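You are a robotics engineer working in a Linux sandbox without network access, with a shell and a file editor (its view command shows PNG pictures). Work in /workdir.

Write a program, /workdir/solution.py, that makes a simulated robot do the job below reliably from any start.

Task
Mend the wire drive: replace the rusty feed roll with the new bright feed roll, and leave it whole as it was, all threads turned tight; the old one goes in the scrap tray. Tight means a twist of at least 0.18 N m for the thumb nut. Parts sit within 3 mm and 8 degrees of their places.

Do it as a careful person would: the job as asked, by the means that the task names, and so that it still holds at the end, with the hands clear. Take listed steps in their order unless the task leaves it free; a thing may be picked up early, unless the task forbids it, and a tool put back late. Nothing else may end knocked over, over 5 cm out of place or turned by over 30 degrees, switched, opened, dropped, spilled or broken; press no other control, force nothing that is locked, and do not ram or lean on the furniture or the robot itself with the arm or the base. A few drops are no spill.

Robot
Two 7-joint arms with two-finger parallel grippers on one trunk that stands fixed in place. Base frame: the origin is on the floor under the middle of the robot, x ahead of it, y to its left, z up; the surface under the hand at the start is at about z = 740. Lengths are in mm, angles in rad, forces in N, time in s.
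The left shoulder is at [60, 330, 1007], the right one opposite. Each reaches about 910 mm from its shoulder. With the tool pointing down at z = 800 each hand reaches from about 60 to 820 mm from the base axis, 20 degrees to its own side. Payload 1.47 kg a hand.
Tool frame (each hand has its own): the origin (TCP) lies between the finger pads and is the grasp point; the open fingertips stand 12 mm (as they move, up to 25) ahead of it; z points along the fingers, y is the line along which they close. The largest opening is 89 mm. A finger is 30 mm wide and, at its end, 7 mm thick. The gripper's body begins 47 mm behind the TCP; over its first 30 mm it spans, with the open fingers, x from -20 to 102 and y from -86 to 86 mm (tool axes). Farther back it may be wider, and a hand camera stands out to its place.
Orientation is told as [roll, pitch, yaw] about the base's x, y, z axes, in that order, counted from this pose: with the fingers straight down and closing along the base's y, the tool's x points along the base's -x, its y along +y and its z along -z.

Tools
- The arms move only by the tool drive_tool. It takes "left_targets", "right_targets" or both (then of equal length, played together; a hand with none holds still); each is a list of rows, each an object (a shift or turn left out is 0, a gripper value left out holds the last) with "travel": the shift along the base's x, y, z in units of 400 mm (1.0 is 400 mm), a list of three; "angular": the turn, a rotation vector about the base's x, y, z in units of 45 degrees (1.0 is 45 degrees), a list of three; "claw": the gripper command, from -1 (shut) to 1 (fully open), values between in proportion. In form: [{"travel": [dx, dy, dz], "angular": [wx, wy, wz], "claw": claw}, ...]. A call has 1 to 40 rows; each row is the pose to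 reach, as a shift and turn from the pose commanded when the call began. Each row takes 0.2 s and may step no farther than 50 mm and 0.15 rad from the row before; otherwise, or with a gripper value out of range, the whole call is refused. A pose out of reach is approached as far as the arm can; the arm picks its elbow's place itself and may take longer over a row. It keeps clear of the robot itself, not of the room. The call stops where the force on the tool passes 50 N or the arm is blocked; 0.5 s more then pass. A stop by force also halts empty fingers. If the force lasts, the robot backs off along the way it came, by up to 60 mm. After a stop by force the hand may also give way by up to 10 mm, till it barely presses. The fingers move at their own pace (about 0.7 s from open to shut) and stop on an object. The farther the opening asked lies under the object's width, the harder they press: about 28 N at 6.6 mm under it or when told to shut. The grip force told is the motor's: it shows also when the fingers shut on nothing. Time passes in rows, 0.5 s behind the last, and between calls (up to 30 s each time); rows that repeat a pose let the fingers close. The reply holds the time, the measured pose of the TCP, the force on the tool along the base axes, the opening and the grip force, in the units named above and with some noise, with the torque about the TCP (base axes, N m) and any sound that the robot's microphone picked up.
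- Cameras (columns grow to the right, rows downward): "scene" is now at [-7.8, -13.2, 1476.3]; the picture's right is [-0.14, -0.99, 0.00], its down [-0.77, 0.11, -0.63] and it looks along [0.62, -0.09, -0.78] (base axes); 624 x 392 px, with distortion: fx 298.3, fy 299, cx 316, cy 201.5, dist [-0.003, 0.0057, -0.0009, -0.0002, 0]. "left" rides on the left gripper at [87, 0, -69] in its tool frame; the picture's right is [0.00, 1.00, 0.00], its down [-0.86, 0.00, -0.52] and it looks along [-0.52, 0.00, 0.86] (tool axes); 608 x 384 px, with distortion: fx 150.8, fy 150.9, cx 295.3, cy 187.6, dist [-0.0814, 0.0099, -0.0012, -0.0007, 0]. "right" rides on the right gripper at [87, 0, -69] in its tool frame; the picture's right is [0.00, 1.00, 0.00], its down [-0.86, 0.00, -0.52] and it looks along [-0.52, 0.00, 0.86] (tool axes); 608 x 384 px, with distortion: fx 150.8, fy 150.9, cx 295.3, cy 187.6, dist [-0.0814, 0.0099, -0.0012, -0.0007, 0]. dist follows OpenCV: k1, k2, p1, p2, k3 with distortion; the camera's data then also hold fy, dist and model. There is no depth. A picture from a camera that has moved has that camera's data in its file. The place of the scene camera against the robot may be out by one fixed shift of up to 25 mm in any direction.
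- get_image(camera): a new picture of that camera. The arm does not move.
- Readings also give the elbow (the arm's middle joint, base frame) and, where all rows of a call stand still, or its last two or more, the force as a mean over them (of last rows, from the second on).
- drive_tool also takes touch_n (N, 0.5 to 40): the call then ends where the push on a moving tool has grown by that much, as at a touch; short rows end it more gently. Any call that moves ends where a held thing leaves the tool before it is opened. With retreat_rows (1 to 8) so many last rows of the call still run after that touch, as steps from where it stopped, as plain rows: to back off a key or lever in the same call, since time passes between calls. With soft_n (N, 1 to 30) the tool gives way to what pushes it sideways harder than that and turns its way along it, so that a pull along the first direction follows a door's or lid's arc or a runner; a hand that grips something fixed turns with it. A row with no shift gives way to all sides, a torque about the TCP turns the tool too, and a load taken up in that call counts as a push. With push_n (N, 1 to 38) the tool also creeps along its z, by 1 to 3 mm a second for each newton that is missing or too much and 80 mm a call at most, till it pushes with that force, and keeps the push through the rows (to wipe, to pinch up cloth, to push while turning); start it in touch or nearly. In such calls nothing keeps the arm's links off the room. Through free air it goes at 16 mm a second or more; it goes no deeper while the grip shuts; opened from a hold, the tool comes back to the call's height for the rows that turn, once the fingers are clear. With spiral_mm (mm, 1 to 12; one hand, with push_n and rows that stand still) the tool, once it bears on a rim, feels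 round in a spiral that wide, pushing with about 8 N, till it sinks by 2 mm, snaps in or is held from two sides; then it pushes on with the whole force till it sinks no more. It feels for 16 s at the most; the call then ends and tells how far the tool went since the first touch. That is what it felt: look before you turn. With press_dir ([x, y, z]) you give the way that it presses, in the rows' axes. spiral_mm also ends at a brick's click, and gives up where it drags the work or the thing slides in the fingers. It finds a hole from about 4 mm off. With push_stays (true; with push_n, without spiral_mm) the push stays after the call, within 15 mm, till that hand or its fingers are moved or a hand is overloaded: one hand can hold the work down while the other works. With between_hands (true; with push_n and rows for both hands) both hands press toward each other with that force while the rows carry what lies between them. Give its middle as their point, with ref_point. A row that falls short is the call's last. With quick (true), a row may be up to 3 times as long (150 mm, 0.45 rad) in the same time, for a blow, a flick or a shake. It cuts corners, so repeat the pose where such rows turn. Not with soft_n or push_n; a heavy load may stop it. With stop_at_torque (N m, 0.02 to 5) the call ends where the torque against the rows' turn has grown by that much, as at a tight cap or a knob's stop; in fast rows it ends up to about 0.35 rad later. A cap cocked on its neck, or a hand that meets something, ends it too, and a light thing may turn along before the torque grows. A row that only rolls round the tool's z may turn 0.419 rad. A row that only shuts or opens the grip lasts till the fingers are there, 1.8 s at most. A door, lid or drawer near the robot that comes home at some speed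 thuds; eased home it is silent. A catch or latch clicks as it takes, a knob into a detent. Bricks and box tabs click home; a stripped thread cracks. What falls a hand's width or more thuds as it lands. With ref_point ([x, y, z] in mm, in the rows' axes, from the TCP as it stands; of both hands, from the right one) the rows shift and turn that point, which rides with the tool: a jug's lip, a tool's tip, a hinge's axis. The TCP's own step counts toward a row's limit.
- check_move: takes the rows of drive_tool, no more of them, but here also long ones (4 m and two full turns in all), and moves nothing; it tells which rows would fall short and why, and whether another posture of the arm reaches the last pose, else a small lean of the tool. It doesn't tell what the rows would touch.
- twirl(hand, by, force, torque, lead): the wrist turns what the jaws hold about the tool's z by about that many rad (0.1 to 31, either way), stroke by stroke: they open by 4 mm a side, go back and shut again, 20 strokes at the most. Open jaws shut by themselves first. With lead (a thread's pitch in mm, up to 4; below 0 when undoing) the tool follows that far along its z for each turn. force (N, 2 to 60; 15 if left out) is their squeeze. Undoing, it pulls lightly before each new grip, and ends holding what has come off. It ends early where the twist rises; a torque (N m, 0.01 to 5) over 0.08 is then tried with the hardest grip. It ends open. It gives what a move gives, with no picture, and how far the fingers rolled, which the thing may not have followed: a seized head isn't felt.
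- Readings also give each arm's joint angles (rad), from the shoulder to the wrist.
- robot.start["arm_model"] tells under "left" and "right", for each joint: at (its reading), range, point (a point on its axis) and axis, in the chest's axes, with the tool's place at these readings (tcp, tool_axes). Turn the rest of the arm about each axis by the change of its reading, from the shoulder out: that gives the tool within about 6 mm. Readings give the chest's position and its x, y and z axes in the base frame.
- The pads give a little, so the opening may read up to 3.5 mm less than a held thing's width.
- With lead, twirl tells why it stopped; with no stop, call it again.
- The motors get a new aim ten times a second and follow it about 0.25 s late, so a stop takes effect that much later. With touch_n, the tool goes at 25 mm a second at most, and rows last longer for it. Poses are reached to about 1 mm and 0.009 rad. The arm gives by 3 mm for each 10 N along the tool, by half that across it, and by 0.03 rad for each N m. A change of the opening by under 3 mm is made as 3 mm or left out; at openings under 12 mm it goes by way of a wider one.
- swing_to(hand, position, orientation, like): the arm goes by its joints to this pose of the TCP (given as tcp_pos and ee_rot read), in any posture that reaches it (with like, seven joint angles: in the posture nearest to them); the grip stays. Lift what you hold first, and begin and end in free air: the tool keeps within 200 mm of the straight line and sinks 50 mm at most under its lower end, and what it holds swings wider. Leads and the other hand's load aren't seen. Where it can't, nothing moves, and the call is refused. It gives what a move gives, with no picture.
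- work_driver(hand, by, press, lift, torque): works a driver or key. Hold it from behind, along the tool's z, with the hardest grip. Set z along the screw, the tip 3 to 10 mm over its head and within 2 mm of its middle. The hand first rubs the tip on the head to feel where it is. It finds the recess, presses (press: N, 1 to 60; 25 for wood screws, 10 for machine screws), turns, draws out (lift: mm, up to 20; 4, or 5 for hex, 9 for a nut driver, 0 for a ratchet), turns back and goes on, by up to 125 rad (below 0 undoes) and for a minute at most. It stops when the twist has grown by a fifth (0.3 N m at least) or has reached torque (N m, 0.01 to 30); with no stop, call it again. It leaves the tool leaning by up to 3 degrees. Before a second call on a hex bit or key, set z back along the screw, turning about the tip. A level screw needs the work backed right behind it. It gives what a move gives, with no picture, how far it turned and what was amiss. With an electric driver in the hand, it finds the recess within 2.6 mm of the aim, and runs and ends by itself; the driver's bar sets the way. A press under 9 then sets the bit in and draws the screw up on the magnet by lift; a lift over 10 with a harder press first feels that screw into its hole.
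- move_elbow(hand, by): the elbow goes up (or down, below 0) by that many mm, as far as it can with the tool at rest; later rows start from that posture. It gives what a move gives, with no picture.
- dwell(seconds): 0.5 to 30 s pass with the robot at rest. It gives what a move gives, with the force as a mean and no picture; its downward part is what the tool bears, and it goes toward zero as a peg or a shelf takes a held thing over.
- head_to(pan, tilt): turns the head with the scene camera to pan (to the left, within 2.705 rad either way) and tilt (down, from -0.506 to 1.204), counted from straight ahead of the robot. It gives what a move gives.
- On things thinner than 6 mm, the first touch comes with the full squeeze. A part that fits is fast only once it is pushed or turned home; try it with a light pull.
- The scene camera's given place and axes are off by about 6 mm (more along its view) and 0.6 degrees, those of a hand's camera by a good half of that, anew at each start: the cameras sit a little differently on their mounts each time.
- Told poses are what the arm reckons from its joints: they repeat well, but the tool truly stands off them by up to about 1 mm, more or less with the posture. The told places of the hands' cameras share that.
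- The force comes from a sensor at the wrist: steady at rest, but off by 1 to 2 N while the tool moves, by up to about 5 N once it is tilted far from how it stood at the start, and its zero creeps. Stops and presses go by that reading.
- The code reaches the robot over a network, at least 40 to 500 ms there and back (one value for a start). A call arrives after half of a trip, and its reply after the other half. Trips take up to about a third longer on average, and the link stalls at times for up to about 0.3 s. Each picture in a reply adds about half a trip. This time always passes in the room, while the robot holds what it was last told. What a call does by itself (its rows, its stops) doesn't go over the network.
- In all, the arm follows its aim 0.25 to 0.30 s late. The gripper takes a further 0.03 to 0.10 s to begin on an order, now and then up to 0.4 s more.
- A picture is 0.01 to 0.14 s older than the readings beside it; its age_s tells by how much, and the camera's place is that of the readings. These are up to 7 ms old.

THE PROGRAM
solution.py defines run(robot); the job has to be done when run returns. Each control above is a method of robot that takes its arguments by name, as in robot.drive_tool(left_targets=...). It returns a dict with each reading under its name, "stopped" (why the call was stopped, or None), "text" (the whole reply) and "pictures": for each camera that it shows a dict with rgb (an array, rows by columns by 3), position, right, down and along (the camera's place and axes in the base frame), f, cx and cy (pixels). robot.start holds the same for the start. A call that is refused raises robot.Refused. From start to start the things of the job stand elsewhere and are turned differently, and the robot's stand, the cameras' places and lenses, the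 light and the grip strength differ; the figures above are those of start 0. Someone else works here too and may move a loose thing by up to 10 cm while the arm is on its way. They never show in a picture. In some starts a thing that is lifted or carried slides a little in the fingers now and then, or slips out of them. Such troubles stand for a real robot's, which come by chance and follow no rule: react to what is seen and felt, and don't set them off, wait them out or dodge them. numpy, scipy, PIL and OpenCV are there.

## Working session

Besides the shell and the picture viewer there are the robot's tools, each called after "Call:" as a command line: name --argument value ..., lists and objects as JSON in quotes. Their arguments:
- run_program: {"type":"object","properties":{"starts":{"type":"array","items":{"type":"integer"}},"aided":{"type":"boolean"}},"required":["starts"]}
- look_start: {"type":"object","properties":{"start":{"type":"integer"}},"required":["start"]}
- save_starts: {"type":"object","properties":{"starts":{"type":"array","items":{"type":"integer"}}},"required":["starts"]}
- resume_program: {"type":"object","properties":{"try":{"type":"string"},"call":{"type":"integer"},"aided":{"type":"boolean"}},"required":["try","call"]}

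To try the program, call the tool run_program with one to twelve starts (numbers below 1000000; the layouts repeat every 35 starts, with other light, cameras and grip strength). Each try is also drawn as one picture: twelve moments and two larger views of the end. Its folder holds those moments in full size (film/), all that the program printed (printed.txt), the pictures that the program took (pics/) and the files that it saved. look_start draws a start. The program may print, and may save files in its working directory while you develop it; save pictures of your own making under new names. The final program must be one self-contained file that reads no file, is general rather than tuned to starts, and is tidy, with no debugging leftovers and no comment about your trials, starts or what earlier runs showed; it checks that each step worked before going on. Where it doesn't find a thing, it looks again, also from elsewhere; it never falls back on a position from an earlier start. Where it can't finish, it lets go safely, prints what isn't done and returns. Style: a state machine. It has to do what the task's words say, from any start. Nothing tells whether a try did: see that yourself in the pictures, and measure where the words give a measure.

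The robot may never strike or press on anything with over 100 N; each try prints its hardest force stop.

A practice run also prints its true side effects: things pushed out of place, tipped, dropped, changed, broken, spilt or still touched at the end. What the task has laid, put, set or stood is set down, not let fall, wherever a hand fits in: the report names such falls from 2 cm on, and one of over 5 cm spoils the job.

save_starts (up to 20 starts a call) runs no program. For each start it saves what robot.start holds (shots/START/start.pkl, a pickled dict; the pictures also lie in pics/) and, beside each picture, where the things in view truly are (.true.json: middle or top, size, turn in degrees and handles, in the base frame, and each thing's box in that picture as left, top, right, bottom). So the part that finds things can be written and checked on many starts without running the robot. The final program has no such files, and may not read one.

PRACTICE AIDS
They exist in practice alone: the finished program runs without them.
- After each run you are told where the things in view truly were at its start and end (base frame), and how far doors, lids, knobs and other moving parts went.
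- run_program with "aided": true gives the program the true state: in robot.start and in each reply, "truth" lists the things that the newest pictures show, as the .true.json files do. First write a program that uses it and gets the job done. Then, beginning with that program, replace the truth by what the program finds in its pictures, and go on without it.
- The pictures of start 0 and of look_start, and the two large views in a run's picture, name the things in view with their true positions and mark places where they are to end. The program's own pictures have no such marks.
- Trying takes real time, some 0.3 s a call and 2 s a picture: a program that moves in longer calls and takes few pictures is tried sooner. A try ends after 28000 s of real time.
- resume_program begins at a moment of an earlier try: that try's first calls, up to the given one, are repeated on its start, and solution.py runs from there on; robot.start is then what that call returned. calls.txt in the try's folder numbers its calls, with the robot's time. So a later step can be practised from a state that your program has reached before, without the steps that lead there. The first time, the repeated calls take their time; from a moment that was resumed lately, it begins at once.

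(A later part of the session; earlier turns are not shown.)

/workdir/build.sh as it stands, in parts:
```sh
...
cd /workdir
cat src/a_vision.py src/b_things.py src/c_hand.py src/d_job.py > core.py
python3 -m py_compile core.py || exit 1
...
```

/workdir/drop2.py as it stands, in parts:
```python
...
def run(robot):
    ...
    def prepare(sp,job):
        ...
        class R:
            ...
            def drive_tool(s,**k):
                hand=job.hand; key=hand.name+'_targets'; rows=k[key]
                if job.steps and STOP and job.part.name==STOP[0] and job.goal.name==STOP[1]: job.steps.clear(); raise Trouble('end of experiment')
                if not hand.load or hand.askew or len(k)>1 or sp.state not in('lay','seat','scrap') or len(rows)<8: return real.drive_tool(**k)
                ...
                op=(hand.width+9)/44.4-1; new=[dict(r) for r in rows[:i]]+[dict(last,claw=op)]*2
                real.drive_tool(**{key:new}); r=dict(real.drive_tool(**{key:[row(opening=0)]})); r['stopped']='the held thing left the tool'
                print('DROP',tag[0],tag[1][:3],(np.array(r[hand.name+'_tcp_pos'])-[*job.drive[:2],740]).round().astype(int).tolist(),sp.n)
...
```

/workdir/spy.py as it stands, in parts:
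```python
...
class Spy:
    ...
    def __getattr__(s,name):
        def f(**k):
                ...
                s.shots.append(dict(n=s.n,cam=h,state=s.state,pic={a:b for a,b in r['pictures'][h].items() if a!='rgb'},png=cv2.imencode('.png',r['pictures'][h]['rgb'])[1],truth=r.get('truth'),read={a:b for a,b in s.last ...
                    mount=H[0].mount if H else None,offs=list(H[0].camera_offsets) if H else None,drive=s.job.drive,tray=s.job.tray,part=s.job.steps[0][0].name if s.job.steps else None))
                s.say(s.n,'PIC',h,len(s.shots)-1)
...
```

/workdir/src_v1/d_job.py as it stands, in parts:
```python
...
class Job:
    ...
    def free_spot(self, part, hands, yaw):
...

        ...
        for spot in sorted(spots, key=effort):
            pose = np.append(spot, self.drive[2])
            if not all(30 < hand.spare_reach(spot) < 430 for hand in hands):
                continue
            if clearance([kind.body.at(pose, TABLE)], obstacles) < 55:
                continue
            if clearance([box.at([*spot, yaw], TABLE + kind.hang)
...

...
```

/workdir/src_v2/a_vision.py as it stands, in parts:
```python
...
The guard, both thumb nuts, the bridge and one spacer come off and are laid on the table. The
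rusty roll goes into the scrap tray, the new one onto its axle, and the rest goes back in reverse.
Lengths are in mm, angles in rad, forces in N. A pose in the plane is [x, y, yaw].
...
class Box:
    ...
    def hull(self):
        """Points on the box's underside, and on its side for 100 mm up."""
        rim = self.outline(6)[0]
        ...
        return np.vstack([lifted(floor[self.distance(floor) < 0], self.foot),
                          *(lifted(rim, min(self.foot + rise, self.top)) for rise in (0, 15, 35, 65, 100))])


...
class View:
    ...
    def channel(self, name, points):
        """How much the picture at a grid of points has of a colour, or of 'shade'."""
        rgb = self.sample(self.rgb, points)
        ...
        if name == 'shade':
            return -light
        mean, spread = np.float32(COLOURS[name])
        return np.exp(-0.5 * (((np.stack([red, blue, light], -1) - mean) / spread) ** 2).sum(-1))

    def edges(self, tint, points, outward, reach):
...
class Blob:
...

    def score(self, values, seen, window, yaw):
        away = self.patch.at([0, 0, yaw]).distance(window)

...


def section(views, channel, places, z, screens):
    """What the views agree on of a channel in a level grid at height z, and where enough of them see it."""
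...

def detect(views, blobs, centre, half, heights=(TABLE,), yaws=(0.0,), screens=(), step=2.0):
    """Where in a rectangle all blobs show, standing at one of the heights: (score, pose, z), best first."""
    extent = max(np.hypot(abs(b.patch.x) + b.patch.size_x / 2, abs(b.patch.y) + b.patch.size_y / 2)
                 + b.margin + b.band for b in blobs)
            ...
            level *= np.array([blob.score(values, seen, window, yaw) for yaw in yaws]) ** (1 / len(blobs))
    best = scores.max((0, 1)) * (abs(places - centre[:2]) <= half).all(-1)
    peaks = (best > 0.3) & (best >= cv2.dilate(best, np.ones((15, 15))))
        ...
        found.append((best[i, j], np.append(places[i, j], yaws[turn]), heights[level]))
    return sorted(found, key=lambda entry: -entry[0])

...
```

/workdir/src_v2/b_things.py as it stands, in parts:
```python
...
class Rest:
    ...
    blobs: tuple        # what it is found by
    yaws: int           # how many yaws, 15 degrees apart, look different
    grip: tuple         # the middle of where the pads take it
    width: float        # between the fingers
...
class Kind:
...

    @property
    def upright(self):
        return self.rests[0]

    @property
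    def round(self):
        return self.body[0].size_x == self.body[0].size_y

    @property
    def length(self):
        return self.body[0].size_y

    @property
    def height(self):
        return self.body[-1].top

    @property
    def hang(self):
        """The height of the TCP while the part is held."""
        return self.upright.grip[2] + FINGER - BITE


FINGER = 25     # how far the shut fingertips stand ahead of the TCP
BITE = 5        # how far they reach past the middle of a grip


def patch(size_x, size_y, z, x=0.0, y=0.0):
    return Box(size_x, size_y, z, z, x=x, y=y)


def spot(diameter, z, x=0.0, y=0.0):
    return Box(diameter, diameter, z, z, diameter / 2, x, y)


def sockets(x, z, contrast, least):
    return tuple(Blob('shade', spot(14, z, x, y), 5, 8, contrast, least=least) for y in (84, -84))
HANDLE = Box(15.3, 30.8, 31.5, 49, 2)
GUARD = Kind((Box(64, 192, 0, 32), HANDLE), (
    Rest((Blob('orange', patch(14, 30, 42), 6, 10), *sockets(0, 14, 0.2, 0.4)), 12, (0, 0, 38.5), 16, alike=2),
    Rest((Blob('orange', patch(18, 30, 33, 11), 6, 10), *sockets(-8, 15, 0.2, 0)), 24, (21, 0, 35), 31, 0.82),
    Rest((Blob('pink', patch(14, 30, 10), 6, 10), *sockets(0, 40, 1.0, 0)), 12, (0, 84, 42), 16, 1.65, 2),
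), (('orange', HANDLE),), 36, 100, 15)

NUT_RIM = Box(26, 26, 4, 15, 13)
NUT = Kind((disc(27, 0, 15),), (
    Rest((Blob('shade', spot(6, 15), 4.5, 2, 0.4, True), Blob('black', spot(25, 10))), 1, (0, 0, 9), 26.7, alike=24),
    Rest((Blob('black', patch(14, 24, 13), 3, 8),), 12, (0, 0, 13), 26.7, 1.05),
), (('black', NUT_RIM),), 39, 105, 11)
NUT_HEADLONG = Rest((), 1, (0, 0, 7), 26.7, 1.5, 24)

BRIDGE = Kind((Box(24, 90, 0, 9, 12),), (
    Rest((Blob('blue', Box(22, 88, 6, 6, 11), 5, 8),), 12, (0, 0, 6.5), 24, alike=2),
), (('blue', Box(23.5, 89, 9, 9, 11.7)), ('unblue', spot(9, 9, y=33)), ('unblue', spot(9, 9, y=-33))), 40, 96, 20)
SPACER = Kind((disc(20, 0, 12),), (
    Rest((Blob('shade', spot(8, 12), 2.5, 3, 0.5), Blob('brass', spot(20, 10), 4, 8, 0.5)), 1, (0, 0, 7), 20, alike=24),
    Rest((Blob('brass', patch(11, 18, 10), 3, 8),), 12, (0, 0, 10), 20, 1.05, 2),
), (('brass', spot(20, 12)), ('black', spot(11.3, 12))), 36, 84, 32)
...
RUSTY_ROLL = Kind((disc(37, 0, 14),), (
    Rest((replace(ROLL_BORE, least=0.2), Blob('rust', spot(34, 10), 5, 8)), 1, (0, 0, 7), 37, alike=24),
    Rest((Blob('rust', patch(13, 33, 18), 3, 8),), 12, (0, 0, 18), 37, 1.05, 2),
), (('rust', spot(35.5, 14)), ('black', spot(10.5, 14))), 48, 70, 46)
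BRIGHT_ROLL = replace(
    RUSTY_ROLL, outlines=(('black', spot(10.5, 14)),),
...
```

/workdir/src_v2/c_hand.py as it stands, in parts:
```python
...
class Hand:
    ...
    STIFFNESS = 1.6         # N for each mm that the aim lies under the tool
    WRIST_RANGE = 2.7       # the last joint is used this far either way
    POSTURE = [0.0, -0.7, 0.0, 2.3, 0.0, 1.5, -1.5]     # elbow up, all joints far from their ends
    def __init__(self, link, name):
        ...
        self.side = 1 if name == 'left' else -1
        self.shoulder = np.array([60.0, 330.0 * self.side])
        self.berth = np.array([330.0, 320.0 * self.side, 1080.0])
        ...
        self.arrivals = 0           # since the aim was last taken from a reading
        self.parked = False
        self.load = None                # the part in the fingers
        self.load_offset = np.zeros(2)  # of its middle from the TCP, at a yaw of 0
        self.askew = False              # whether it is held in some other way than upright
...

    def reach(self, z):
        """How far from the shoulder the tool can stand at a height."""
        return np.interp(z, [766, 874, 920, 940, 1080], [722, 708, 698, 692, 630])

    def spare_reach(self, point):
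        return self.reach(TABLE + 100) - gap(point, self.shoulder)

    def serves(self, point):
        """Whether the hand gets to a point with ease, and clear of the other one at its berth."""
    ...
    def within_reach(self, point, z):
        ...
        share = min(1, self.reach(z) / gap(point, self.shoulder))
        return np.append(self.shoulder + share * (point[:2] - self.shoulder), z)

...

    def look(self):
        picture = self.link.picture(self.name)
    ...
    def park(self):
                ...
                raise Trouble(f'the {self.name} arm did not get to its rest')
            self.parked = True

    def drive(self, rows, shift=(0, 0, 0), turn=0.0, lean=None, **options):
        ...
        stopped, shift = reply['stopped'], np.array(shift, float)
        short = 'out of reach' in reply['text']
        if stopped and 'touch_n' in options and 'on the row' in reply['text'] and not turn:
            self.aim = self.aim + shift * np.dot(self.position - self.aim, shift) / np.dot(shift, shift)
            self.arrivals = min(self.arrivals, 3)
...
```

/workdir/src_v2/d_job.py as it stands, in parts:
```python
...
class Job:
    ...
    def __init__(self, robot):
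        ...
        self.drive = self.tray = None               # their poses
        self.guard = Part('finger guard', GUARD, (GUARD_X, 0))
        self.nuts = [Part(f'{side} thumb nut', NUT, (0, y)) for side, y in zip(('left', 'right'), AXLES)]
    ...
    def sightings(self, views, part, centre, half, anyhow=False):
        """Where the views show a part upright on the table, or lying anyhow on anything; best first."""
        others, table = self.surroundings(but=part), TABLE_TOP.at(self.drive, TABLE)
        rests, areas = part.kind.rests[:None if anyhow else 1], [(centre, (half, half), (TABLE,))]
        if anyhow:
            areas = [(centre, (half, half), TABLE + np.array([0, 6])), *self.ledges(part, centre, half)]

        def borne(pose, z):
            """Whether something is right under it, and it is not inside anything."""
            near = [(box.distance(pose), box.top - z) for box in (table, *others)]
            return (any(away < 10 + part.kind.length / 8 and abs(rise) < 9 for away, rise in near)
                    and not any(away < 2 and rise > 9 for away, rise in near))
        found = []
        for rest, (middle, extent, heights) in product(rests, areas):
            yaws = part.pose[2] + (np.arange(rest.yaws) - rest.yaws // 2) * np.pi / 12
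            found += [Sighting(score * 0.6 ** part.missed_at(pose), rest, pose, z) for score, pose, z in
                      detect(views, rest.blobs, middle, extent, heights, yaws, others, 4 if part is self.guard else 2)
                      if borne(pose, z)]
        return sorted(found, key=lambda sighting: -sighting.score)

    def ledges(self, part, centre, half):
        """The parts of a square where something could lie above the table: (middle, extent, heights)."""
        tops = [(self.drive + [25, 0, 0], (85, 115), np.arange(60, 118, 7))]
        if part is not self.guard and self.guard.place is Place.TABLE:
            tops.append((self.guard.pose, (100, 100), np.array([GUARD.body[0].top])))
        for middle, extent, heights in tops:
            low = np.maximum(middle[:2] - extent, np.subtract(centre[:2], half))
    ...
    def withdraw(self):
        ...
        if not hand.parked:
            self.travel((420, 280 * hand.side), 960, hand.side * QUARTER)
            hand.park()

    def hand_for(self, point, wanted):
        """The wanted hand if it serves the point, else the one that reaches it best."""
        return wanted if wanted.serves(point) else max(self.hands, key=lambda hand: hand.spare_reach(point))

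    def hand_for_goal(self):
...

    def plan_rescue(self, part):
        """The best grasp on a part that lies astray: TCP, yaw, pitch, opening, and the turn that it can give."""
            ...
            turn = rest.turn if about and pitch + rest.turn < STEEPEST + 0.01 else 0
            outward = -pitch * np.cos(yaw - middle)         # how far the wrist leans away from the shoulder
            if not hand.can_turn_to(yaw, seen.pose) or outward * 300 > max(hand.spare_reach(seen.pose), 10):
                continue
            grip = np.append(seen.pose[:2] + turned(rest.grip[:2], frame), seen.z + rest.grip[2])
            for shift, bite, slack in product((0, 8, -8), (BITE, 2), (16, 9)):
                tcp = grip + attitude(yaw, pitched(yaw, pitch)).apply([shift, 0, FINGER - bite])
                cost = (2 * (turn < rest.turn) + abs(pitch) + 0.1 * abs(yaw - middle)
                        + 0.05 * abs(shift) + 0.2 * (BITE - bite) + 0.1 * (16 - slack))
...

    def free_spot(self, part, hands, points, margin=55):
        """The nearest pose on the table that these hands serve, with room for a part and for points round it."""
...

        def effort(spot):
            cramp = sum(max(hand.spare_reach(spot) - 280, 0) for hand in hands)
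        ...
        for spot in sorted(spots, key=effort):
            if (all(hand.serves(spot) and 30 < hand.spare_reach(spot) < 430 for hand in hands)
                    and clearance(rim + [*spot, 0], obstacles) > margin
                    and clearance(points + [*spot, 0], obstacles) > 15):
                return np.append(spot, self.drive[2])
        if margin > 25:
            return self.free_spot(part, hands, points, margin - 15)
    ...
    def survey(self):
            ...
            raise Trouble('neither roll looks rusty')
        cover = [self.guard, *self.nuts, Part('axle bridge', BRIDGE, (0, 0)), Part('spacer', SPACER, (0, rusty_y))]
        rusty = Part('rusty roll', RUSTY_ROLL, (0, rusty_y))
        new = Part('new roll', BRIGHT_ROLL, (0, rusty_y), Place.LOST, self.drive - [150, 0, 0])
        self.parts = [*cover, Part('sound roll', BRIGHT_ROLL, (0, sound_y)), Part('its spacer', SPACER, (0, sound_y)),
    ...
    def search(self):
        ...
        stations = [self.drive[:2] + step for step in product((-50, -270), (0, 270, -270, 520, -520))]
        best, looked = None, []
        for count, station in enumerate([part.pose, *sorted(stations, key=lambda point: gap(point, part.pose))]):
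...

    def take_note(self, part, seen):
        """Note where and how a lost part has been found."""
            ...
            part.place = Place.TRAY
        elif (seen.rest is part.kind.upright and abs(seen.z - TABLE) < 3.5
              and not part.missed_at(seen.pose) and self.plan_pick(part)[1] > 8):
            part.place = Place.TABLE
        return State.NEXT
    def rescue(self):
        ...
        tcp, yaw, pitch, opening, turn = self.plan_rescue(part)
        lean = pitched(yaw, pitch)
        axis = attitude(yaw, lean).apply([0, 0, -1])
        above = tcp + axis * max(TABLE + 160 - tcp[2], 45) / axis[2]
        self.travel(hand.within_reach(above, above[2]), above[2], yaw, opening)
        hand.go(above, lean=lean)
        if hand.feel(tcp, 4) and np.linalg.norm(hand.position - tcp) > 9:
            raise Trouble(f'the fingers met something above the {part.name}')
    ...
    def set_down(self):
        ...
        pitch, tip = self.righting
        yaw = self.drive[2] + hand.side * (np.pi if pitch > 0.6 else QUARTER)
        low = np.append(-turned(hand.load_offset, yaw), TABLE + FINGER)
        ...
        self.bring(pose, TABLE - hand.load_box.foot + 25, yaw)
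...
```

View /workdir/v/a.png

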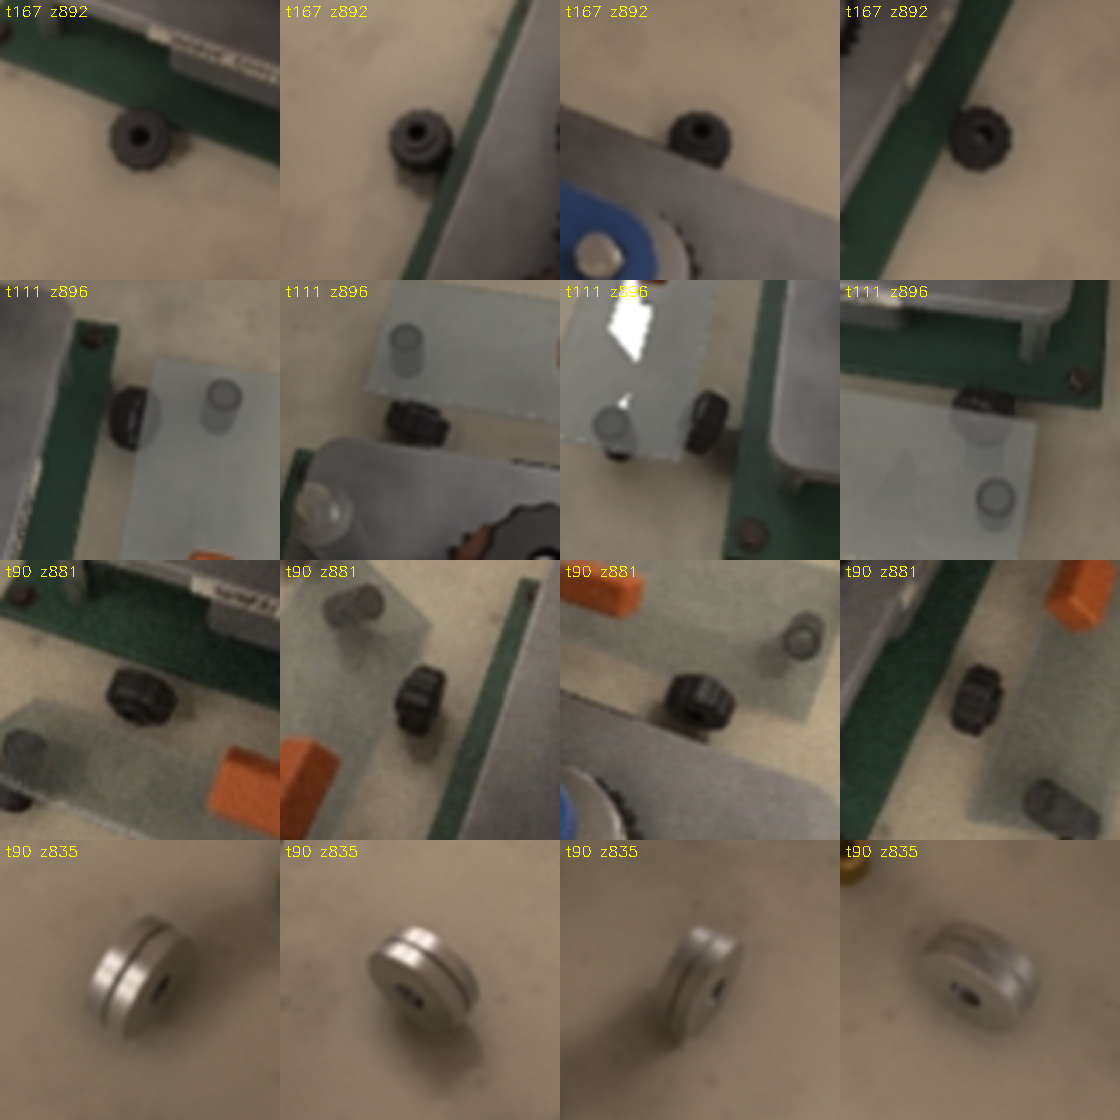

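```bash
cd /workdir && cat > e2.py <<'E'
from ed import Ed
e=Ed('a_vision.py')
e.between("    def score(self, values, seen, window, yaw):","def section(",'''    @property
    def reach(self):
        return np.hypot(self.patch.size_x, self.patch.size_y) / 2 + self.margin + self.band

    def score(self, values, seen, step, yaw):
        """How well it shows with its middle at each place of a grid."""
        away = replace(self.patch, x=0, y=0, yaw=yaw).distance(grid((0, 0), (self.reach, self.reach), step))

        def mean(mask, needed):
            kernel = np.float32(mask / mask.sum())
            share = cv2.filter2D(seen, -1, kernel)
            return cv2.filter2D(values, -1, kernel) / share.clip(needed), share >= needed
        inside, valid = mean(away <= 0, 0.6)
        if self.band:
            band = abs(away - self.margin - self.band / 2) <= self.band / 2
            outside, enough = mean(band, 0.7 if self.enclosed else 0.3)
            outside = cv2.dilate(inside, np.uint8(band)) if self.enclosed else outside
            inside, valid = inside - outside, valid & enough
        return np.clip(valid * inside / self.contrast, self.least, 2)

    def scores(self, values, seen, step, yaws):
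        """How well it shows for a thing at each yaw and each place of a grid."""
        scores, score = [], None
        for yaw in yaws:
            if score is None or self.patch.size_x != self.patch.size_y:
                score = self.score(values, seen, step, yaw)
            rows, columns = turned([self.patch.x, self.patch.y], yaw) / step
            scores.append(cv2.warpAffine(score, np.array([[1, 0, -columns], [0, 1, -rows]]), score.shape[::-1]))
        return np.array(scores)


''')
e.between("    extent = max(np.hypot(abs(b.patch.x)","    best = scores.max",'''    extent = max(np.hypot(blob.patch.x, blob.patch.y) + blob.reach for blob in blobs)
    places = grid(centre, np.add(half, extent), step)
    scores = np.ones((len(heights), len(yaws), *places.shape[:2]), np.float32)
    for level, z in zip(scores, heights):
        for blob in blobs:
            values, seen = section(views, blob.channel, places, z + blob.patch.top, screens)
            level *= blob.scores(values, seen, step, yaws) ** (1 / len(blobs))
''')
e.save()

e=Ed('b_things.py')
e.rep("    yaws: int           # how many yaws, 15 degrees apart, look different\n","    yaws: tuple         # the yaws that look different\n")
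e.rep('''def sockets(x, z''','''def fan(count, span=np.pi):
    return tuple((np.arange(count) - count // 2) * span / count)


def sockets(x, z''')
e.between("GUARD = Kind(","NUT_RIM =",'''GUARD = Kind((Box(64, 192, 0, 32), HANDLE), (
    Rest((Blob('orange', patch(14, 30, 42), 6, 10), *sockets(0, 14, 0.2, 0.4)), fan(30), (0, 0, 38.5), 16, alike=2),
    Rest((Blob('orange', patch(18, 30, 33, 11), 6, 10), *sockets(-8, 15, 0.2, 0)),
         fan(60, 2 * np.pi), (21, 0, 35), 31, 0.82),
    Rest((Blob('pink', patch(16, 30, 13, 7), 6, 10), *sockets(-11, 35, 1.0, 0)),
         fan(60, 2 * np.pi), (-15, 84, 39), 16, 1.35),
    Rest((Blob('pink', patch(14, 30, 10), 6, 10), *sockets(0, 40, 1.0, 0)), fan(30), (0, 84, 42), 16, 0.7, 2),
), (('orange', HANDLE),), 36, 100, 15)

''')
e.rep("Blob('black', spot(25, 10))), 1, (0, 0, 9), 26.7, alike=24),","Blob('black', spot(25, 10))),\n         fan(1), (0, 0, 9), 26.7, alike=24),")
e.rep("3, 8),), 12, (0, 0, 13)","3, 8),), fan(12), (0, 0, 13)")
e.rep("Rest((), 1, (0, 0, 7)","Rest((), fan(1), (0, 0, 7)")
e.rep("5, 8),), 12, (0, 0, 6.5)","5, 8),), fan(20), (0, 0, 6.5)")
e.rep("4, 8, 0.5)), 1, (0, 0, 7), 20, alike=24),","4, 8, 0.5)),\n         fan(1), (0, 0, 7), 20, alike=24),")
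e.rep("3, 8),), 12, (0, 0, 10)","3, 8),), fan(12), (0, 0, 10)")
e.rep("5, 8)), 1, (0, 0, 7), 37","5, 8)), fan(1), (0, 0, 7), 37")
e.rep("3, 8),), 12, (0, 0, 18)","3, 8),), fan(12), (0, 0, 18)")
e.save()

e=Ed('c_hand.py')
e.rep("for rise in (0, 15, 35, 65, 100))","for rise in (0, 15, 35, 65, 100))") if False else None
e.rep('''    WRIST_RANGE = 2.7 ''','''    ARM, WRIST = 723, 276   # from the shoulder to the wrist at full stretch, and from there to the TCP
    WRIST_RANGE = 2.7 ''')
e.rep("self.shoulder = np.array([60.0, 330.0 * self.side])","self.shoulder = np.array([60.0, 330.0 * self.side, 1007.0])")
e.between("    def reach(self, z):","    def spare_reach(",'''    def reach(self, z):
        """How far from the shoulder the upright tool can stand at a height."""
        return np.sqrt(self.ARM ** 2 - (z + self.WRIST - self.shoulder[2]) ** 2)

    def reaches(self, tcp, axis):
        return np.linalg.norm(tcp - self.WRIST * axis - self.shoulder) < self.ARM

''')
e.rep("return np.append(self.shoulder + share * (point[:2] - self.shoulder), z)","return np.append(self.shoulder[:2] + share * (point[:2] - self.shoulder[:2]), z)")
e.between("    @property\n    def twisted(self):","    def look(",'''    @property
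    def twisted(self):
        """Whether the shoulder has wound itself toward the end of its range, or the wrist is near to flipping."""
        joints = self.reading('joint angles')
        return abs(joints[0]) > 1.4 or joints[5] < 0.2

''')
e.save()
Ed('a_vision.py').rep("for 100 mm up","for some way up").rep("(0, 15, 35, 65, 100))])","(0, 15, 35, 65, 120, 200)\n                            if self.foot + rise < self.top + 15)])").save()

e=Ed('d_job.py')
e.between("        def borne(pose, z):","        return sorted(found",'''        def borne(pose, z):
            """Whether something is right under it, and nothing is in its way."""
            near = [(box.distance(pose), box.top - z) for box in (table, *others)]
            return (any(away < 0.3 * kind.length and -9 < rise < 7 for away, rise in near)
                    and not any(away < 0.3 * kind.body[0].size_x and rise > 7 + max(away, 0) for away, rise in near))
        found = []
        for rest, (middle, extent, heights) in product(rests, areas):
            peaks = detect(views, rest.blobs, middle, extent, heights, part.pose[2] + np.array(rest.yaws), others,
                           3 if kind is GUARD else 2)
            found += [Sighting(score * 0.6 ** part.missed_at(pose), rest, pose, z)
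                      for score, pose, z in peaks if borne(pose, z)]
''')
e.rep('''        others, table = self.surroundings(but=part), TABLE_TOP.at(self.drive, TABLE)
        rests, areas = part.kind.rests[:None if anyhow else 1], [(centre, (half, half), (TABLE,))]
        if anyhow:
            areas = [(centre, (half, half), TABLE + np.array([0, 6])), *self.ledges(part, centre, half)]
''','''        kind, others, table = part.kind, self.surroundings(but=part), TABLE_TOP.at(self.drive, TABLE)
        rests, areas = kind.rests[:1], [(centre, (half, half), (TABLE,))]
        if anyhow:
            rests, areas = kind.rests, [(centre, (half, half), (TABLE, TABLE + 6)), *self.ledges(part, centre, half)]
''')
e.rep('''        tops = [(self.drive + [25, 0, 0], (85, 115), np.arange(60, 118, 7))]
        if part is not self.guard and self.guard.place is Place.TABLE:
            tops.append((self.guard.pose, (100, 100), np.array([GUARD.body[0].top])))
''','''        tops = [(self.drive + [25, 0, 0], (85, 115), np.arange(88 if part is self.guard else 60, 110, 7))]
        if self.guard.place is Place.TABLE:
            tops.append((self.guard.pose, (100, 100), np.array([GUARD.body[0].top])))
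''')
e.rep('''            outward = -pitch * np.cos(yaw - middle)         # how far the wrist leans away from the shoulder
            if not hand.can_turn_to(yaw, seen.pose) or outward * 300 > max(hand.spare_reach(seen.pose), 10):
                continue
            grip = np.append(seen.pose[:2] + turned(rest.grip[:2], frame), seen.z + rest.grip[2])
''','''            grip = np.append(seen.pose[:2] + turned(rest.grip[:2], frame), seen.z + rest.grip[2])
            if not hand.can_turn_to(yaw, grip) or not hand.reaches(*self.approach(grip, yaw, pitch)):
                continue
''')
e.rep('''    def plan_rescue(self, part):''','''    @staticmethod
    def approach(tcp, yaw, pitch):
        """The point in free air from which a pitched tool advances on a TCP, and the way that it points."""
        axis = attitude(yaw, pitched(yaw, pitch)).apply([0, 0, -1])
        return tcp + axis * max(TABLE + 155 - tcp[2], 50) / axis[2], axis

    def plan_rescue(self, part):''')
e.rep('''        lean = pitched(yaw, pitch)
        axis = attitude(yaw, lean).apply([0, 0, -1])
        above = tcp + axis * max(TABLE + 160 - tcp[2], 45) / axis[2]
        self.travel(hand.within_reach(above, above[2]), above[2], yaw, opening)
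        hand.go(above, lean=lean)
''','''        above = self.approach(tcp, yaw, pitch)[0]
        self.travel(hand.within_reach(above, above[2]), above[2], yaw, opening)
        hand.go(above, lean=pitched(yaw, pitch))
''')
e.rep('''        yaw = self.drive[2] + hand.side * (np.pi if pitch > 0.6 else QUARTER)
''','''        yaw = hand.middle_yaw(hand.aim) - 1.3 * hand.side        # leaning sideways keeps the wrist bent
''')
e.save()
E
python3 e2.py && ./build.sh dev && cat > t27.py <<'E'
"""offline: Job.sightings on groups of four views, true against false"""
from t25 import *
from t14 import cases
import time
from multiprocessing import Pool
K={'guard':GUARD,'nut':NUT,'bridge':BRIDGE,'spacer':SPACER,'rusty':RUSTY_ROLL,'bright':BRIGHT_ROLL}
KEY={'finger guard':'guard','left thumb nut':'nut','right thumb nut':'nut','axle bridge':'bridge','spacer':'spacer','rusty roll':'rusty','new roll':'bright'}
ORDER=['finger guard','left thumb nut','right thumb nut','axle bridge','spacer','rusty roll','new roll']
def world(sh,g):
    """a job as it would stand, and the true target"""
    s=g[0]; name=s['part']; key=KEY[name]
    class Rb: start={}
    j=Job(Rb); j.drive=s['drive']; j.tray=s['tray']; d=j.drive
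    if 'parts' in s:
        j.parts=[Part(n,K[k],h,Place[pl],po) for n,k,h,pl,po in s['parts']]; j.guard=j.parts[0]; part=[p for p in j.parts if p.name==name][0]
    else:
        j.parts=[j.guard,*j.nuts,Part('axle bridge',BRIDGE,(0,0)),Part('spacer',SPACER,(0,-33)),Part('rusty roll',RUSTY_ROLL,(0,-33)),Part('new roll',BRIGHT_ROLL,(0,-33),Place.LOST)]
        part=j.parts[ORDER.index(name)]
        for p in j.parts[:ORDER.index(name)]: p.place=Place.LOST
        j.parts+=[Part('s',BRIGHT_ROLL,(0,33)),Part('s',SPACER,(0,33))]
        first={}
        for x in sh:
            if x['n']>g[-1]['n']: break
            if ORDER.index(x['part'] or 'finger guard')>=ORDER.index(name) and x['n']>=g[0]['n']-60 or x['part']!=name:
                for o in x['truth'] or []:
                    for k in K:
                        if k in o['name'] and 'centre' in o and o['foot_top_z'][0]<745 and k!=key: first[k+(str(round(o['centre'][1]/30)) if k=='nut' else '')]=(k,o)
                        if k==key=='nut' and name.startswith('right') and x['part'].startswith('left') and 'nut' in o['name'] and o['centre'][2]<760 if x['part'] else 0: first['twin']=(k,o)
        for k,o in first.values():
            p=j.guard if k=='guard' else Part(k,K[k],(0,0)); p.place=Place.TABLE; p.pose=np.array([*o['centre'][:2],np.radians(o['yaw']+90)])
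            if p is not j.guard: j.parts.append(p)
    part.place=Place.LOST; j.steps=[(part,Place.TABLE)]
    known=[np.append(j.home(p)[:2],740+p.kind.seat) if p.place in(Place.DRIVE,Place.FITTED) else np.append(p.pose[:2],740) for p in j.parts if p is not part and p.place in(Place.DRIVE,Place.FITTED,Place.TABLE) and p.kind is part.kind]
    T=[o for o in truths(g,key) if all(np.linalg.norm([*o['centre'][:2],o['foot_top_z'][0]]-k)>8 for k in known)]
    if 'target' in s: T=[s['target']]
    return j,part,T[0] if T else None
def groups(pats):
    out=[]
    for r in sorted(sum((glob.glob('runs/'+p) for p in pats),[])):
        sh=load(r.split('/')[1]); cur=[]; had=set()
        for s in sh:
            if s['state']=='search' or 'target' in s:
                cur.append(s)
                if len(cur)==4:
                    p=cur[0]['read'][cur[0]['cam']+'_tcp_pos']; j,part,t=world(sh,cur); k=(part.name,tuple(np.round(np.array(p)/15)),tuple(t['centre']) if t else None)
                    if k not in had: out.append((r[-6:].replace('tart',''),j,part,t,cur)); had.add(k)
                    cur=[]
            else: cur=[]
    return out
def one(i):
    r,j,part,t,g=G[i]; vs=[view(s) for s in g]; p=np.array(g[0]['read'][g[0]['cam']+'_tcp_pos']); far=p[2]>938 and 'target' not in g[0]
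    t0=time.time(); f=j.sightings(vs,part,p,230 if far else 70,True); t0=time.time()-t0
    ok=lambda s: t and gap(s.pose,t['centre'])<16 and abs(s.z-t['foot_top_z'][0])<22
    ri=lambda s:[x is s.rest for x in part.kind.rests].index(True)
    def q(s): return (' q%.1f'%measure(vs,part.kind,s.pose,s.z,6)[2]) if ri(s)==0 and not far else ''
    T=[s for s in f if ok(s)]; F=[s for s in f if not ok(s) and not(t and gap(s.pose,t['centre'])<30)]
    return dict(i=i,r=r,key=KEY[part.name],far=far,dist=gap(p,t['centre']) if t else 999,tilt=t['tilt'] if t else -1,z=t['foot_top_z'][0]-740 if t else 0,time=t0,
        T=[(s.score,ri(s),gap(s.pose,t['centre']),q(s)) for s in T[:2]],F=[(s.score,ri(s),[*(s.pose[:2]-j.drive[:2]).round().astype(int).tolist(),int(s.z-740)],q(s)) for s in F[:1]],rank=[ok(s) for s in f].index(True) if T else -1)
if __name__=='__main__':
    G=[x for x in groups(sys.argv[2:]) if KEY[x[2].name] in sys.argv[1].split(',')]
    cv2.setNumThreads(1)
    with Pool(2) as p: R=p.map(one,range(len(G)),1)
    pickle.dump(R,open('t27.pkl','wb'))
    for key in sys.argv[1].split(','):
        S=[x for x in R if x['key']==key]; print('==',key,len(S),'time far %.1f near %.1f'%(max([x['time'] for x in S if x['far']]+[0]),max([x['time'] for x in S if not x['far']]+[0])))
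        print('near true:',' ; '.join('%s z%d t%d '%(x['r'],x['z'],x['tilt'])+(','.join('r%d %.2f e%.0f%s'%(b,a,c,d) for a,b,c,d in x['T']) or '-') for x in S if not x['far'] and x['dist']<60 and not(x['T'] and x['T'][0][0]>1.05 and x['T'][0][1]==0 and x['tilt'] in(0,180))))
        print('near false:',' ; '.join('%.2f r%d %s%s'%x['F'][0] for x in sorted((x for x in S if not x['far'] and x['F'] and x['F'][0][0]>0.5),key=lambda x:-x['F'][0][0])[:12]).replace(', ',','))
        print('far:',' ; '.join('d%d t%d '%(x['dist'],x['tilt'])+('%.2f#%d'%(x['T'][0][0],x['rank']) if x['T'] else '-') for x in S if x['far'] and x['dist']<230 and not(x['T'] and x['rank']==0 and x['T'][0][0]>0.8)))
E
python3 - <<'E'
s=open('/workdir/spy.py').read()
s=s.replace("drive=s.job.drive,tray","parts=[(p.name,{'guard':'guard','nut':'nut','bridge':'bridge','spacer':'spacer','roll':'rusty' if 'rusty' in p.name else 'bright'}[p.name.split()[-1]],p.home,p.place.name,p.pose) for p in s.job.parts],drive=s.job.drive,tray")
open('/workdir/spy.py','w').write(s)
E
time python3 t27.py guard,nut '021_*' '024_*'
```

```text
== guard 111 time far 13.4 near 8.1
near true: 70 z0 t0 r1 1.31 e12,r0 1.23 e0 q0.9 ; 73 z-18 t47 r1 1.08 e0,r0 0.83 e9 q0.7 ; 74 z-18 t47 r1 1.09 e6,r0 0.86 e9 q0.6 ; 75 z-18 t47 r1 1.12 e3,r0 0.85 e9 q0.6 ; 76 z0 t180 r3 0.81 e0,r2 0.57 e6 ; 77 z0 t180 r3 0.83 e0 ; 80 z-18 t47 r1 1.02 e0,r0 0.83 e10 q0.3 ; 81 z0 t180 r3 0.94 e1,r2 0.38 e8 ; 71 z0 t180 r3 0.89 e2,r2 0.37 e5 ; 71 z0 t180 r3 0.84 e1,r2 0.31 e5 ; 71 z-15 t140 r2 0.77 e1,r3 0.38 e11 ; 71 z-15 t140 r2 0.79 e2,r3 0.40 e10 ; 71 z-15 t140 r2 0.68 e2,r3 0.44 e3 ; 71 z-15 t140 r2 0.69 e0,r3 0.43 e4 ; 75 z-18 t47 r1 1.41 e4,r0 0.90 e8 q0.6
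near false: 0.60 r0 [56,58,88] q0.0 ; 0.60 r0 [56,58,88] q0.1 ; 0.54 r1 [62,-46,95] ; 0.53 r1 [59,-44,95] ; 0.52 r0 [-28,-64,102] q0.1 ; 0.51 r1 [-18,-66,102] ; 0.50 r1 [68,-18,109]
far: d39 t140 0.78#0 ; d137 t140 0.66#0 ; d81 t140 0.67#0 ; d144 t140 0.60#0 ; d181 t140 0.65#0 ; d219 t140 0.60#1 ; d199 t140 0.48#1 ; d209 t140 0.52#0 ; d173 t140 0.67#0 ; d168 t140 0.61#0 ; d167 t140 0.62#0 ; d174 t140 0.68#0 ; d7 t0 0.78#0 ; d189 t9 - ; d118 t9 -
== nut 133 time far 3.1 near 1.5
near true: 70 z0 t54 - ; 70 z30 t90 r1 0.75 e0,r0 0.69 e8 q0.3 ; 71 z30 t0 r0 0.99 e1 q1.0,r1 0.56 e2 ; 72 z20 t35 - ; 73 z0 t0 - ; 74 z0 t0 - ; 75 z0 t0 r1 0.66 e4 ; 76 z24 t0 r0 0.91 e2 q1.0,r1 0.53 e0 ; 77 z-6 t90 r1 0.77 e0,r0 0.71 e8 q0.3 ; 78 z0 t180 - ; 79 z-6 t88 - ; 80 z0 t0 - ; 81 z24 t0 r0 0.95 e2 q0.9,r1 0.50 e2 ; 70 z-3 t111 r0 0.59 e9 q0.6,r0 0.43 e11 q0.2 ; 70 z-1 t165 r1 0.70 e5 ; 70 z-1 t165 r1 0.71 e4 ; 70 z-1 t165 r1 0.52 e4 ; 70 z-1 t165 r0 0.42 e14 q0.2 ; 72 z0 t90 - ; 75 z-1 t167 r0 0.98 e2 q0.8,r1 0.71 e5
near false: 1.49 r0 [-118,-132,0] q1.0 ; 1.45 r0 [-118,-132,0] q1.0 ; 1.28 r0 [-118,-131,0] q1.0 ; 1.24 r0 [-36,32,60] q0.8 ; 1.21 r0 [-117,-132,0] q0.9 ; 1.16 r0 [-118,-130,0] q1.0 ; 0.91 r0 [-84,87,32] q0.3 ; 0.72 r0 [-72,81,32] q0.3 ; 0.59 r0 [-2,-104,67] q0.1 ; 0.58 r0 [18,5,109] q0.3 ; 0.56 r0 [57,32,95] q0.1 ; 0.54 r0 [-70,30,32] q1.0
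far: d121 t111 0.51#0 ; d4 t165 0.73#0 ; d69 t165 0.75#0 ; d195 t165 0.47#1 ; d218 t165 - ; d32 t90 - ; d102 t90 - ; d153 t0 1.12#1 ; d179 t0 1.06#1
real	8m1.122s
user	15m12.133s
sys	0m2.202s
```

```bash
cd /workdir && cat > e3.py <<'E'
from ed import Ed
e=Ed('a_vision.py')
e.rep('''has of a colour, or of 'shade'."""''','''has of a colour, of 'shade' or of 'detail'."""''')
e.rep('''            return -light
''','''            return -light
        if name == 'detail':
            return abs(light - cv2.blur(light, (5, 5)))
''')
e.save()
e=Ed('b_things.py')
e.rep("*sockets(-8, 15, 0.2, 0))","*sockets(-8, 15, 0.25, 0))").rep("*sockets(-11, 35, 1.0, 0)","*sockets(-11, 35, 0.8, 0)").rep("*sockets(0, 40, 1.0, 0)","*sockets(0, 40, 0.8, 0)")
e.save()
E
python3 e3.py; ./build.sh dev; cat > t28.py <<'E'
from t27 import *
G=[x for x in groups(['024_start75']) if x[2].name=='new roll' and x[3]]
cands={'d':(Blob('detail',patch(14,28,30),6,8,0.06),),
 'dg':(Blob('detail',patch(14,28,30),6,8,0.06),Blob('shade',patch(2.5,14,36),1,3,0.2,least=0.4)),
 'ds':(Blob('detail',patch(14,28,30),6,8,0.06),Blob('steel',patch(12,20,34),contrast=0.7))}
for r,j,part,t,g in G:
    p=np.array(g[0]['read'][g[0]['cam']+'_tcp_pos'])
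    if gap(p,t['centre'])>230: continue
    vs=[view(s) for s in g]; out=[]
    for k,b in cands.items():
        f=detect(vs,b,p,(230,230) if p[2]>938 else (100,100),(740,),np.array(fan(12)),j.surroundings(part))
        f=[e for e in f if min(x.distance(e[1]) for x in j.surroundings(part))>12]
        T=[e for e in f if gap(e[1],t['centre'])<15]; F=[e for e in f if gap(e[1],t['centre'])>30]
        out.append(k+(' %.2f e%.0f y%.0f'%(T[0][0],gap(T[0][1],t['centre']),np.degrees(T[0][1][2])) if T else ' -')+(' F%.2f'%F[0][0] if F else ''))
    print('d%d z%d t%d yaw%d:'%(gap(p,t['centre']),p[2],t['tilt'],t['yaw']),' | '.join(out))
E
python3 t28.py
```

```text
d176 z939 t90 yaw-19: d 0.88 e4 y-45 F1.10 | dg 0.72 e9 y60 F1.02 | ds 1.06 e4 y-45 F0.65
d113 z829 t90 yaw-19: d 0.55 e14 y0 F0.33 | dg 0.87 e14 y0 F0.49 | ds 0.75 e14 y0 F0.54
d188 z828 t90 yaw-19: d - F0.49 | dg - F0.58 | ds - F0.61
d149 z835 t90 yaw-19: d - | dg - | ds -
d21 z835 t90 yaw-19: d 1.20 e6 y-45 F0.93 | dg 1.12 e5 y60 F0.61 | ds 1.18 e6 y-45 F0.66
d181 z910 t90 yaw-19: d - F0.57 | dg - F0.49 | ds -
d173 z902 t90 yaw-19: d - F0.61 | dg - F0.50 | ds - F0.55
d67 z940 t90 yaw-19: d 1.29 e6 y-15 F1.44 | dg 1.03 e4 y60 F1.62 | ds 1.19 e4 y-45 F0.98
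d67 z834 t90 yaw-19: d 1.39 e9 y-45 | dg 1.36 e2 y75 | ds 1.26 e9 y-45 F0.37
d196 z930 t90 yaw-19: d - F0.34 | dg - F0.37 | ds - F0.39
d158 z891 t90 yaw-19: d - F0.54 | dg - | ds - F0.59
d145 z896 t90 yaw-19: d - | dg - | ds -
d69 z828 t90 yaw-19: d 1.28 e1 y75 | dg 1.22 e3 y75 F0.58 | ds 1.26 e1 y75 F0.33
d151 z940 t90 yaw-19: d 1.23 e3 y-15 F0.92 | dg 1.05 e9 y60 F0.75 | ds 1.17 e5 y-15 F0.56
d13 z828 t90 yaw-19: d 1.07 e6 y-45 F0.90 | dg 1.07 e3 y60 F0.60 | ds 1.14 e6 y-45 F0.71
d133 z896 t90 yaw-19: d - | dg - | ds - F0.51
d174 z924 t90 yaw-19: d - F0.36 | dg - F0.38 | ds - F0.36
d170 z930 t90 yaw-19: d - | dg - | ds - F0.58
d97 z940 t90 yaw-19: d 1.33 e7 y-45 F1.09 | dg 1.12 e4 y60 F1.09 | ds 1.23 e7 y-45 F0.83
d123 z828 t90 yaw-19: d - | dg - | ds - F0.43
d124 z939 t90 yaw-19: d 0.89 e1 y45 | dg 0.82 e10 y60 F0.55 | ds 1.06 e3 y45 F0.60
d176 z909 t90 yaw-19: d - F0.82 | dg - F0.76 | ds - F0.57
d155 z861 t90 yaw-19: d - | dg - | ds - F0.32
d126 z939 t90 yaw-19: d 0.60 e8 y-45 F1.30 | dg 0.53 e2 y60 F1.61 | ds 0.86 e7 y-45 F0.68
d221 z829 t90 yaw-19: d - F0.42 | dg - F0.36 | ds - F0.49
d9 z834 t90 yaw-19: d 1.15 e6 y-45 F0.49 | dg 1.13 e4 y60 F0.51 | ds 1.16 e6 y-45 F0.56
d178 z909 t90 yaw-19: d - F0.62 | dg - F0.52 | ds - F0.55
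d190 z923 t90 yaw-19: d - | dg - F0.32 | ds - F0.54
d156 z828 t90 yaw-19: d - | dg - F0.41 | ds - F0.48
d196 z895 t90 yaw-19: d - | dg - | ds -
d192 z909 t90 yaw-19: d - | dg - F0.33 | ds - F0.50
d157 z940 t90 yaw-19: d 0.60 e8 y-45 | dg 0.49 e8 y-45 F0.97 | ds 0.85 e8 y-45 F0.57
d207 z828 t90 yaw-19: d - F0.33 | dg - F0.62 | ds - F0.51
d178 z909 t90 yaw-19: d - | dg - | ds - F0.60
d143 z829 t90 yaw-19: d - | dg - | ds - F0.44
d187 z924 t90 yaw-19: d - F0.57 | dg - F0.63 | ds - F0.58
d145 z940 t90 yaw-19: d 0.59 e8 y-45 | dg 0.48 e8 y-45 F0.92 | ds 0.84 e8 y-45 F0.59
d196 z895 t90 yaw-19: d - | dg - F0.56 | ds - F0.30
d132 z835 t90 yaw-19: d - F0.73 | dg - F0.54 | ds 1.35 e15 y-75 F0.82
d154 z909 t90 yaw-19: d - | dg - F0.34 | ds - F0.46
d193 z903 t90 yaw-19: d - F0.57 | dg - | ds - F0.55
d148 z828 t90 yaw-19: d - F0.49 | dg - F0.50 | ds - F0.59
d177 z940 t90 yaw-19: d 0.60 e6 y-45 F1.09 | dg 0.58 e8 y60 F1.61 | ds 0.87 e6 y-45 F0.68
d140 z829 t90 yaw-19: d - | dg - | ds - F0.51
d206 z828 t90 yaw-19: d - F0.38 | dg - F0.64 | ds - F0.52
d179 z902 t90 yaw-19: d - | dg - | ds - F0.58
d196 z944 t90 yaw-19: d 0.53 e12 y0 F1.35 | dg 0.53 e10 y-30 F1.59 | ds 0.76 e12 y0 F0.58
d146 z828 t90 yaw-19: d - | dg - | ds - F0.44
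d169 z893 t90 yaw-19: d - | dg - | ds -
d207 z890 t90 yaw-19: d - | dg - | ds -
d180 z903 t90 yaw-19: d - | dg - | ds - F0.53
d54 z829 t90 yaw-19: d 1.30 e1 y75 | dg 1.26 e5 y60 | ds 1.24 e1 y75 F0.34
d167 z828 t90 yaw-19: d - F0.74 | dg - F0.54 | ds - F0.77
d170 z891 t90 yaw-19: d - | dg - F0.31 | ds - F0.48
d218 z939 t90 yaw-19: d 0.32 e14 y-45 F2.00 | dg - F2.00 | ds 0.64 e10 y-45 F1.18
d219 z834 t90 yaw-19: d - | dg - F0.33 | ds - F0.48
```

```bash
cd /workdir && cat > e4.py <<'E'
from ed import Ed
e=Ed('b_things.py')
e.between("BRIGHT_ROLL = replace(","TRAY = ",'''BRIGHT_ROLL = replace(RUSTY_ROLL, outlines=(('black', spot(10.5, 14)),), rests=(
    replace(RUSTY_ROLL.rests[0], blobs=(ROLL_BORE, Blob('steel', spot(34, 14)))),
    replace(RUSTY_ROLL.rests[1], blobs=(Blob('detail', patch(14, 28, 30), 6, 8, 0.09), Blob('steel', patch(12, 20, 34)),
                                        Blob('shade', patch(2.5, 14, 36), 1, 3, 0.25, least=0.3)))))

''')
e.save()
e=Ed('c_hand.py')
e.rep('''        self.parked = False
        self.load = None ''','''        self.parked = False
        self.strained = False       # whether a pose has been out of reach since it was last parked
        self.load = None ''')
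e.rep('''        """Whether the shoulder has wound itself toward the end of its range, or the wrist is near to flipping."""
''','''        """Whether the arm has got into a posture that leaves it little room to move."""
''')
e.rep("return abs(joints[0]) > 1.4 or joints[5] < 0.2","return self.strained or abs(joints[0]) > 1.4 or joints[5] < 0.2")
e.rep("            self.parked = True\n","            self.parked, self.strained = True, False\n")
e.rep("        short = 'out of reach' in reply['text']\n","        short = 'out of reach' in reply['text']\n        self.strained |= short\n")
e.save()
e=Ed('d_job.py')
e.rep('''            self.travel((420, 280 * hand.side), 960, hand.side * QUARTER)
            hand.park()
''','''            try:
                self.travel((420, 280 * hand.side), 960, hand.side * QUARTER)
            except Trouble:
                if hand.aim[2] < TABLE + 165:
                    raise
            hand.park()
''')
e.between("    def free_spot(","        def effort(spot):",'''    def room_at(self, part, pose):
        """How far a part on the table keeps from other things, and from the way to the drive."""
        lane = Box(100, 110, 0, 5, 30, x=PORCH).at(self.drive, TABLE)
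        rim = lifted(part.kind.body[0].at(pose).outline(15)[0], TABLE)
        return clearance(rim, [*self.surroundings(but=part), *self.bad_spots, lane])

    def free_spot(self, part, hands, points, margin=55):
        """The nearest pose on the table that these hands serve, with room for a part and for points round it."""
        obstacles = self.surroundings(but=part)
        spots = self.drive[:2] + turned(grid((-170, 0), (180, 380), 15).reshape(-1, 2), self.drive[2])

''')
e.rep('''            if (all(hand.serves(spot) and 30 < hand.spare_reach(spot) < 430 for hand in hands)
                    and clearance(rim + [*spot, 0], obstacles) > margin
                    and clearance(points + [*spot, 0], obstacles) > 15):
                return np.append(spot, self.drive[2])
''','''            pose = np.append(spot, self.drive[2])
            if (all(hand.serves(spot) and 30 < hand.spare_reach(spot) < 430 for hand in hands)
                    and self.room_at(part, pose) > margin and clearance(points + [*spot, 0], obstacles) > 15):
                return pose
''')
e.between("        best, looked = None, []","    def take_note(",'''        found, looked = [], []
        for count, station in enumerate([part.pose, *sorted(stations, key=lambda point: gap(point, part.pose))]):
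            for glimpse in self.sightings(self.look_round(station, TABLE + 200), part, station, 230, True)[:5]:
                if glimpse.score > 0.4 and all(gap(glimpse.pose, point) > 30 for point in looked):
                    looked.append(glimpse.pose)
                    views = self.look_round(glimpse.pose, glimpse.z + part.kind.height + 75)
                    found += [self.examine(views, part, seen)
                              for seen in self.sightings(views, part, glimpse.pose, 35, True)[:3]]
                    found.sort(key=lambda seen: -seen.score)
                    if found and found[0].score > 0.85:
                        return self.take_note(part, found[0])
            if found and found[0].score > max(0.55, 0.7 - 0.04 * count):
                return self.take_note(part, found[0])
        self.troubles[part] += TRIES // 2
        raise Trouble(f'the {part.name} is not to be found')

    def examine(self, views, part, seen):
        """Check a part that seems to lie flat by its outlines; a nut's rim is lower when it is upside down."""
        if seen.rest is not part.kind.upright:
            return seen
        pose, z, quality = measure(views, part.kind, seen.pose, seen.z, 6)
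        seen = replace(seen, score=seen.score * (0.5 + 0.6 * quality))
        if quality < 0.5:
            return seen
        if part.kind is NUT and z < TABLE - NUT_RIM.foot / 2:
            return replace(seen, rest=NUT_HEADLONG, pose=pose, z=TABLE)
        return replace(seen, pose=pose, z=z)

''')
e.rep('''        elif (seen.rest is part.kind.upright and abs(seen.z - TABLE) < 3.5
              and not part.missed_at(seen.pose) and self.plan_pick(part)[1] > 8):
''','''        elif (seen.rest is part.kind.upright and abs(seen.z - TABLE) < 3.5 and not part.missed_at(seen.pose)
              and self.plan_pick(part)[1] > 8 and (self.goal is not Place.TABLE or self.room_at(part, seen.pose) > 10)):
''')
e.rep('''        low = np.append(-turned(hand.load_offset, yaw), TABLE + FINGER)
        pose = self.free_spot(part, {hand}, hand_points(60, low, yaw, pitch))
        self.bring(pose, TABLE - hand.load_box.foot + 25, yaw)
''','''        low = np.append(-turned(hand.load_offset, yaw), TABLE + FINGER)
        toppled = disc(part.kind.length + 30, TABLE, TABLE + 1).hull()
        pose = self.free_spot(part, {hand}, np.vstack([hand_points(60, low, yaw, pitch), toppled]))
        self.bring(pose, TABLE - hand.load_box.foot + 25, yaw)
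''')
e.save()
E
python3 e4.py; ./build.sh dev; python3 - <<'E'
s=open('/workdir/drop2.py').read()
s=s.replace("                if job.steps and STOP and","                if sp.n>CALLS and job.steps: print('cut off at',job.part.name); job.steps.clear(); raise Trouble('end')\n                if job.steps and STOP and")
s=s.replace("real.drive_tool(**{key:new}); r=","real.drive_tool(**{key:new}); real.dwell(seconds=1); r=")
open('/workdir/drop2.py','w').write(s)
E
(echo "SEED=1; WHAT=['TABLE','TRAY','new roll']; STOP=('spacer','FITTED'); CALLS=800"; cat drop2.py) > solution.py
```

```text
(no output)
```

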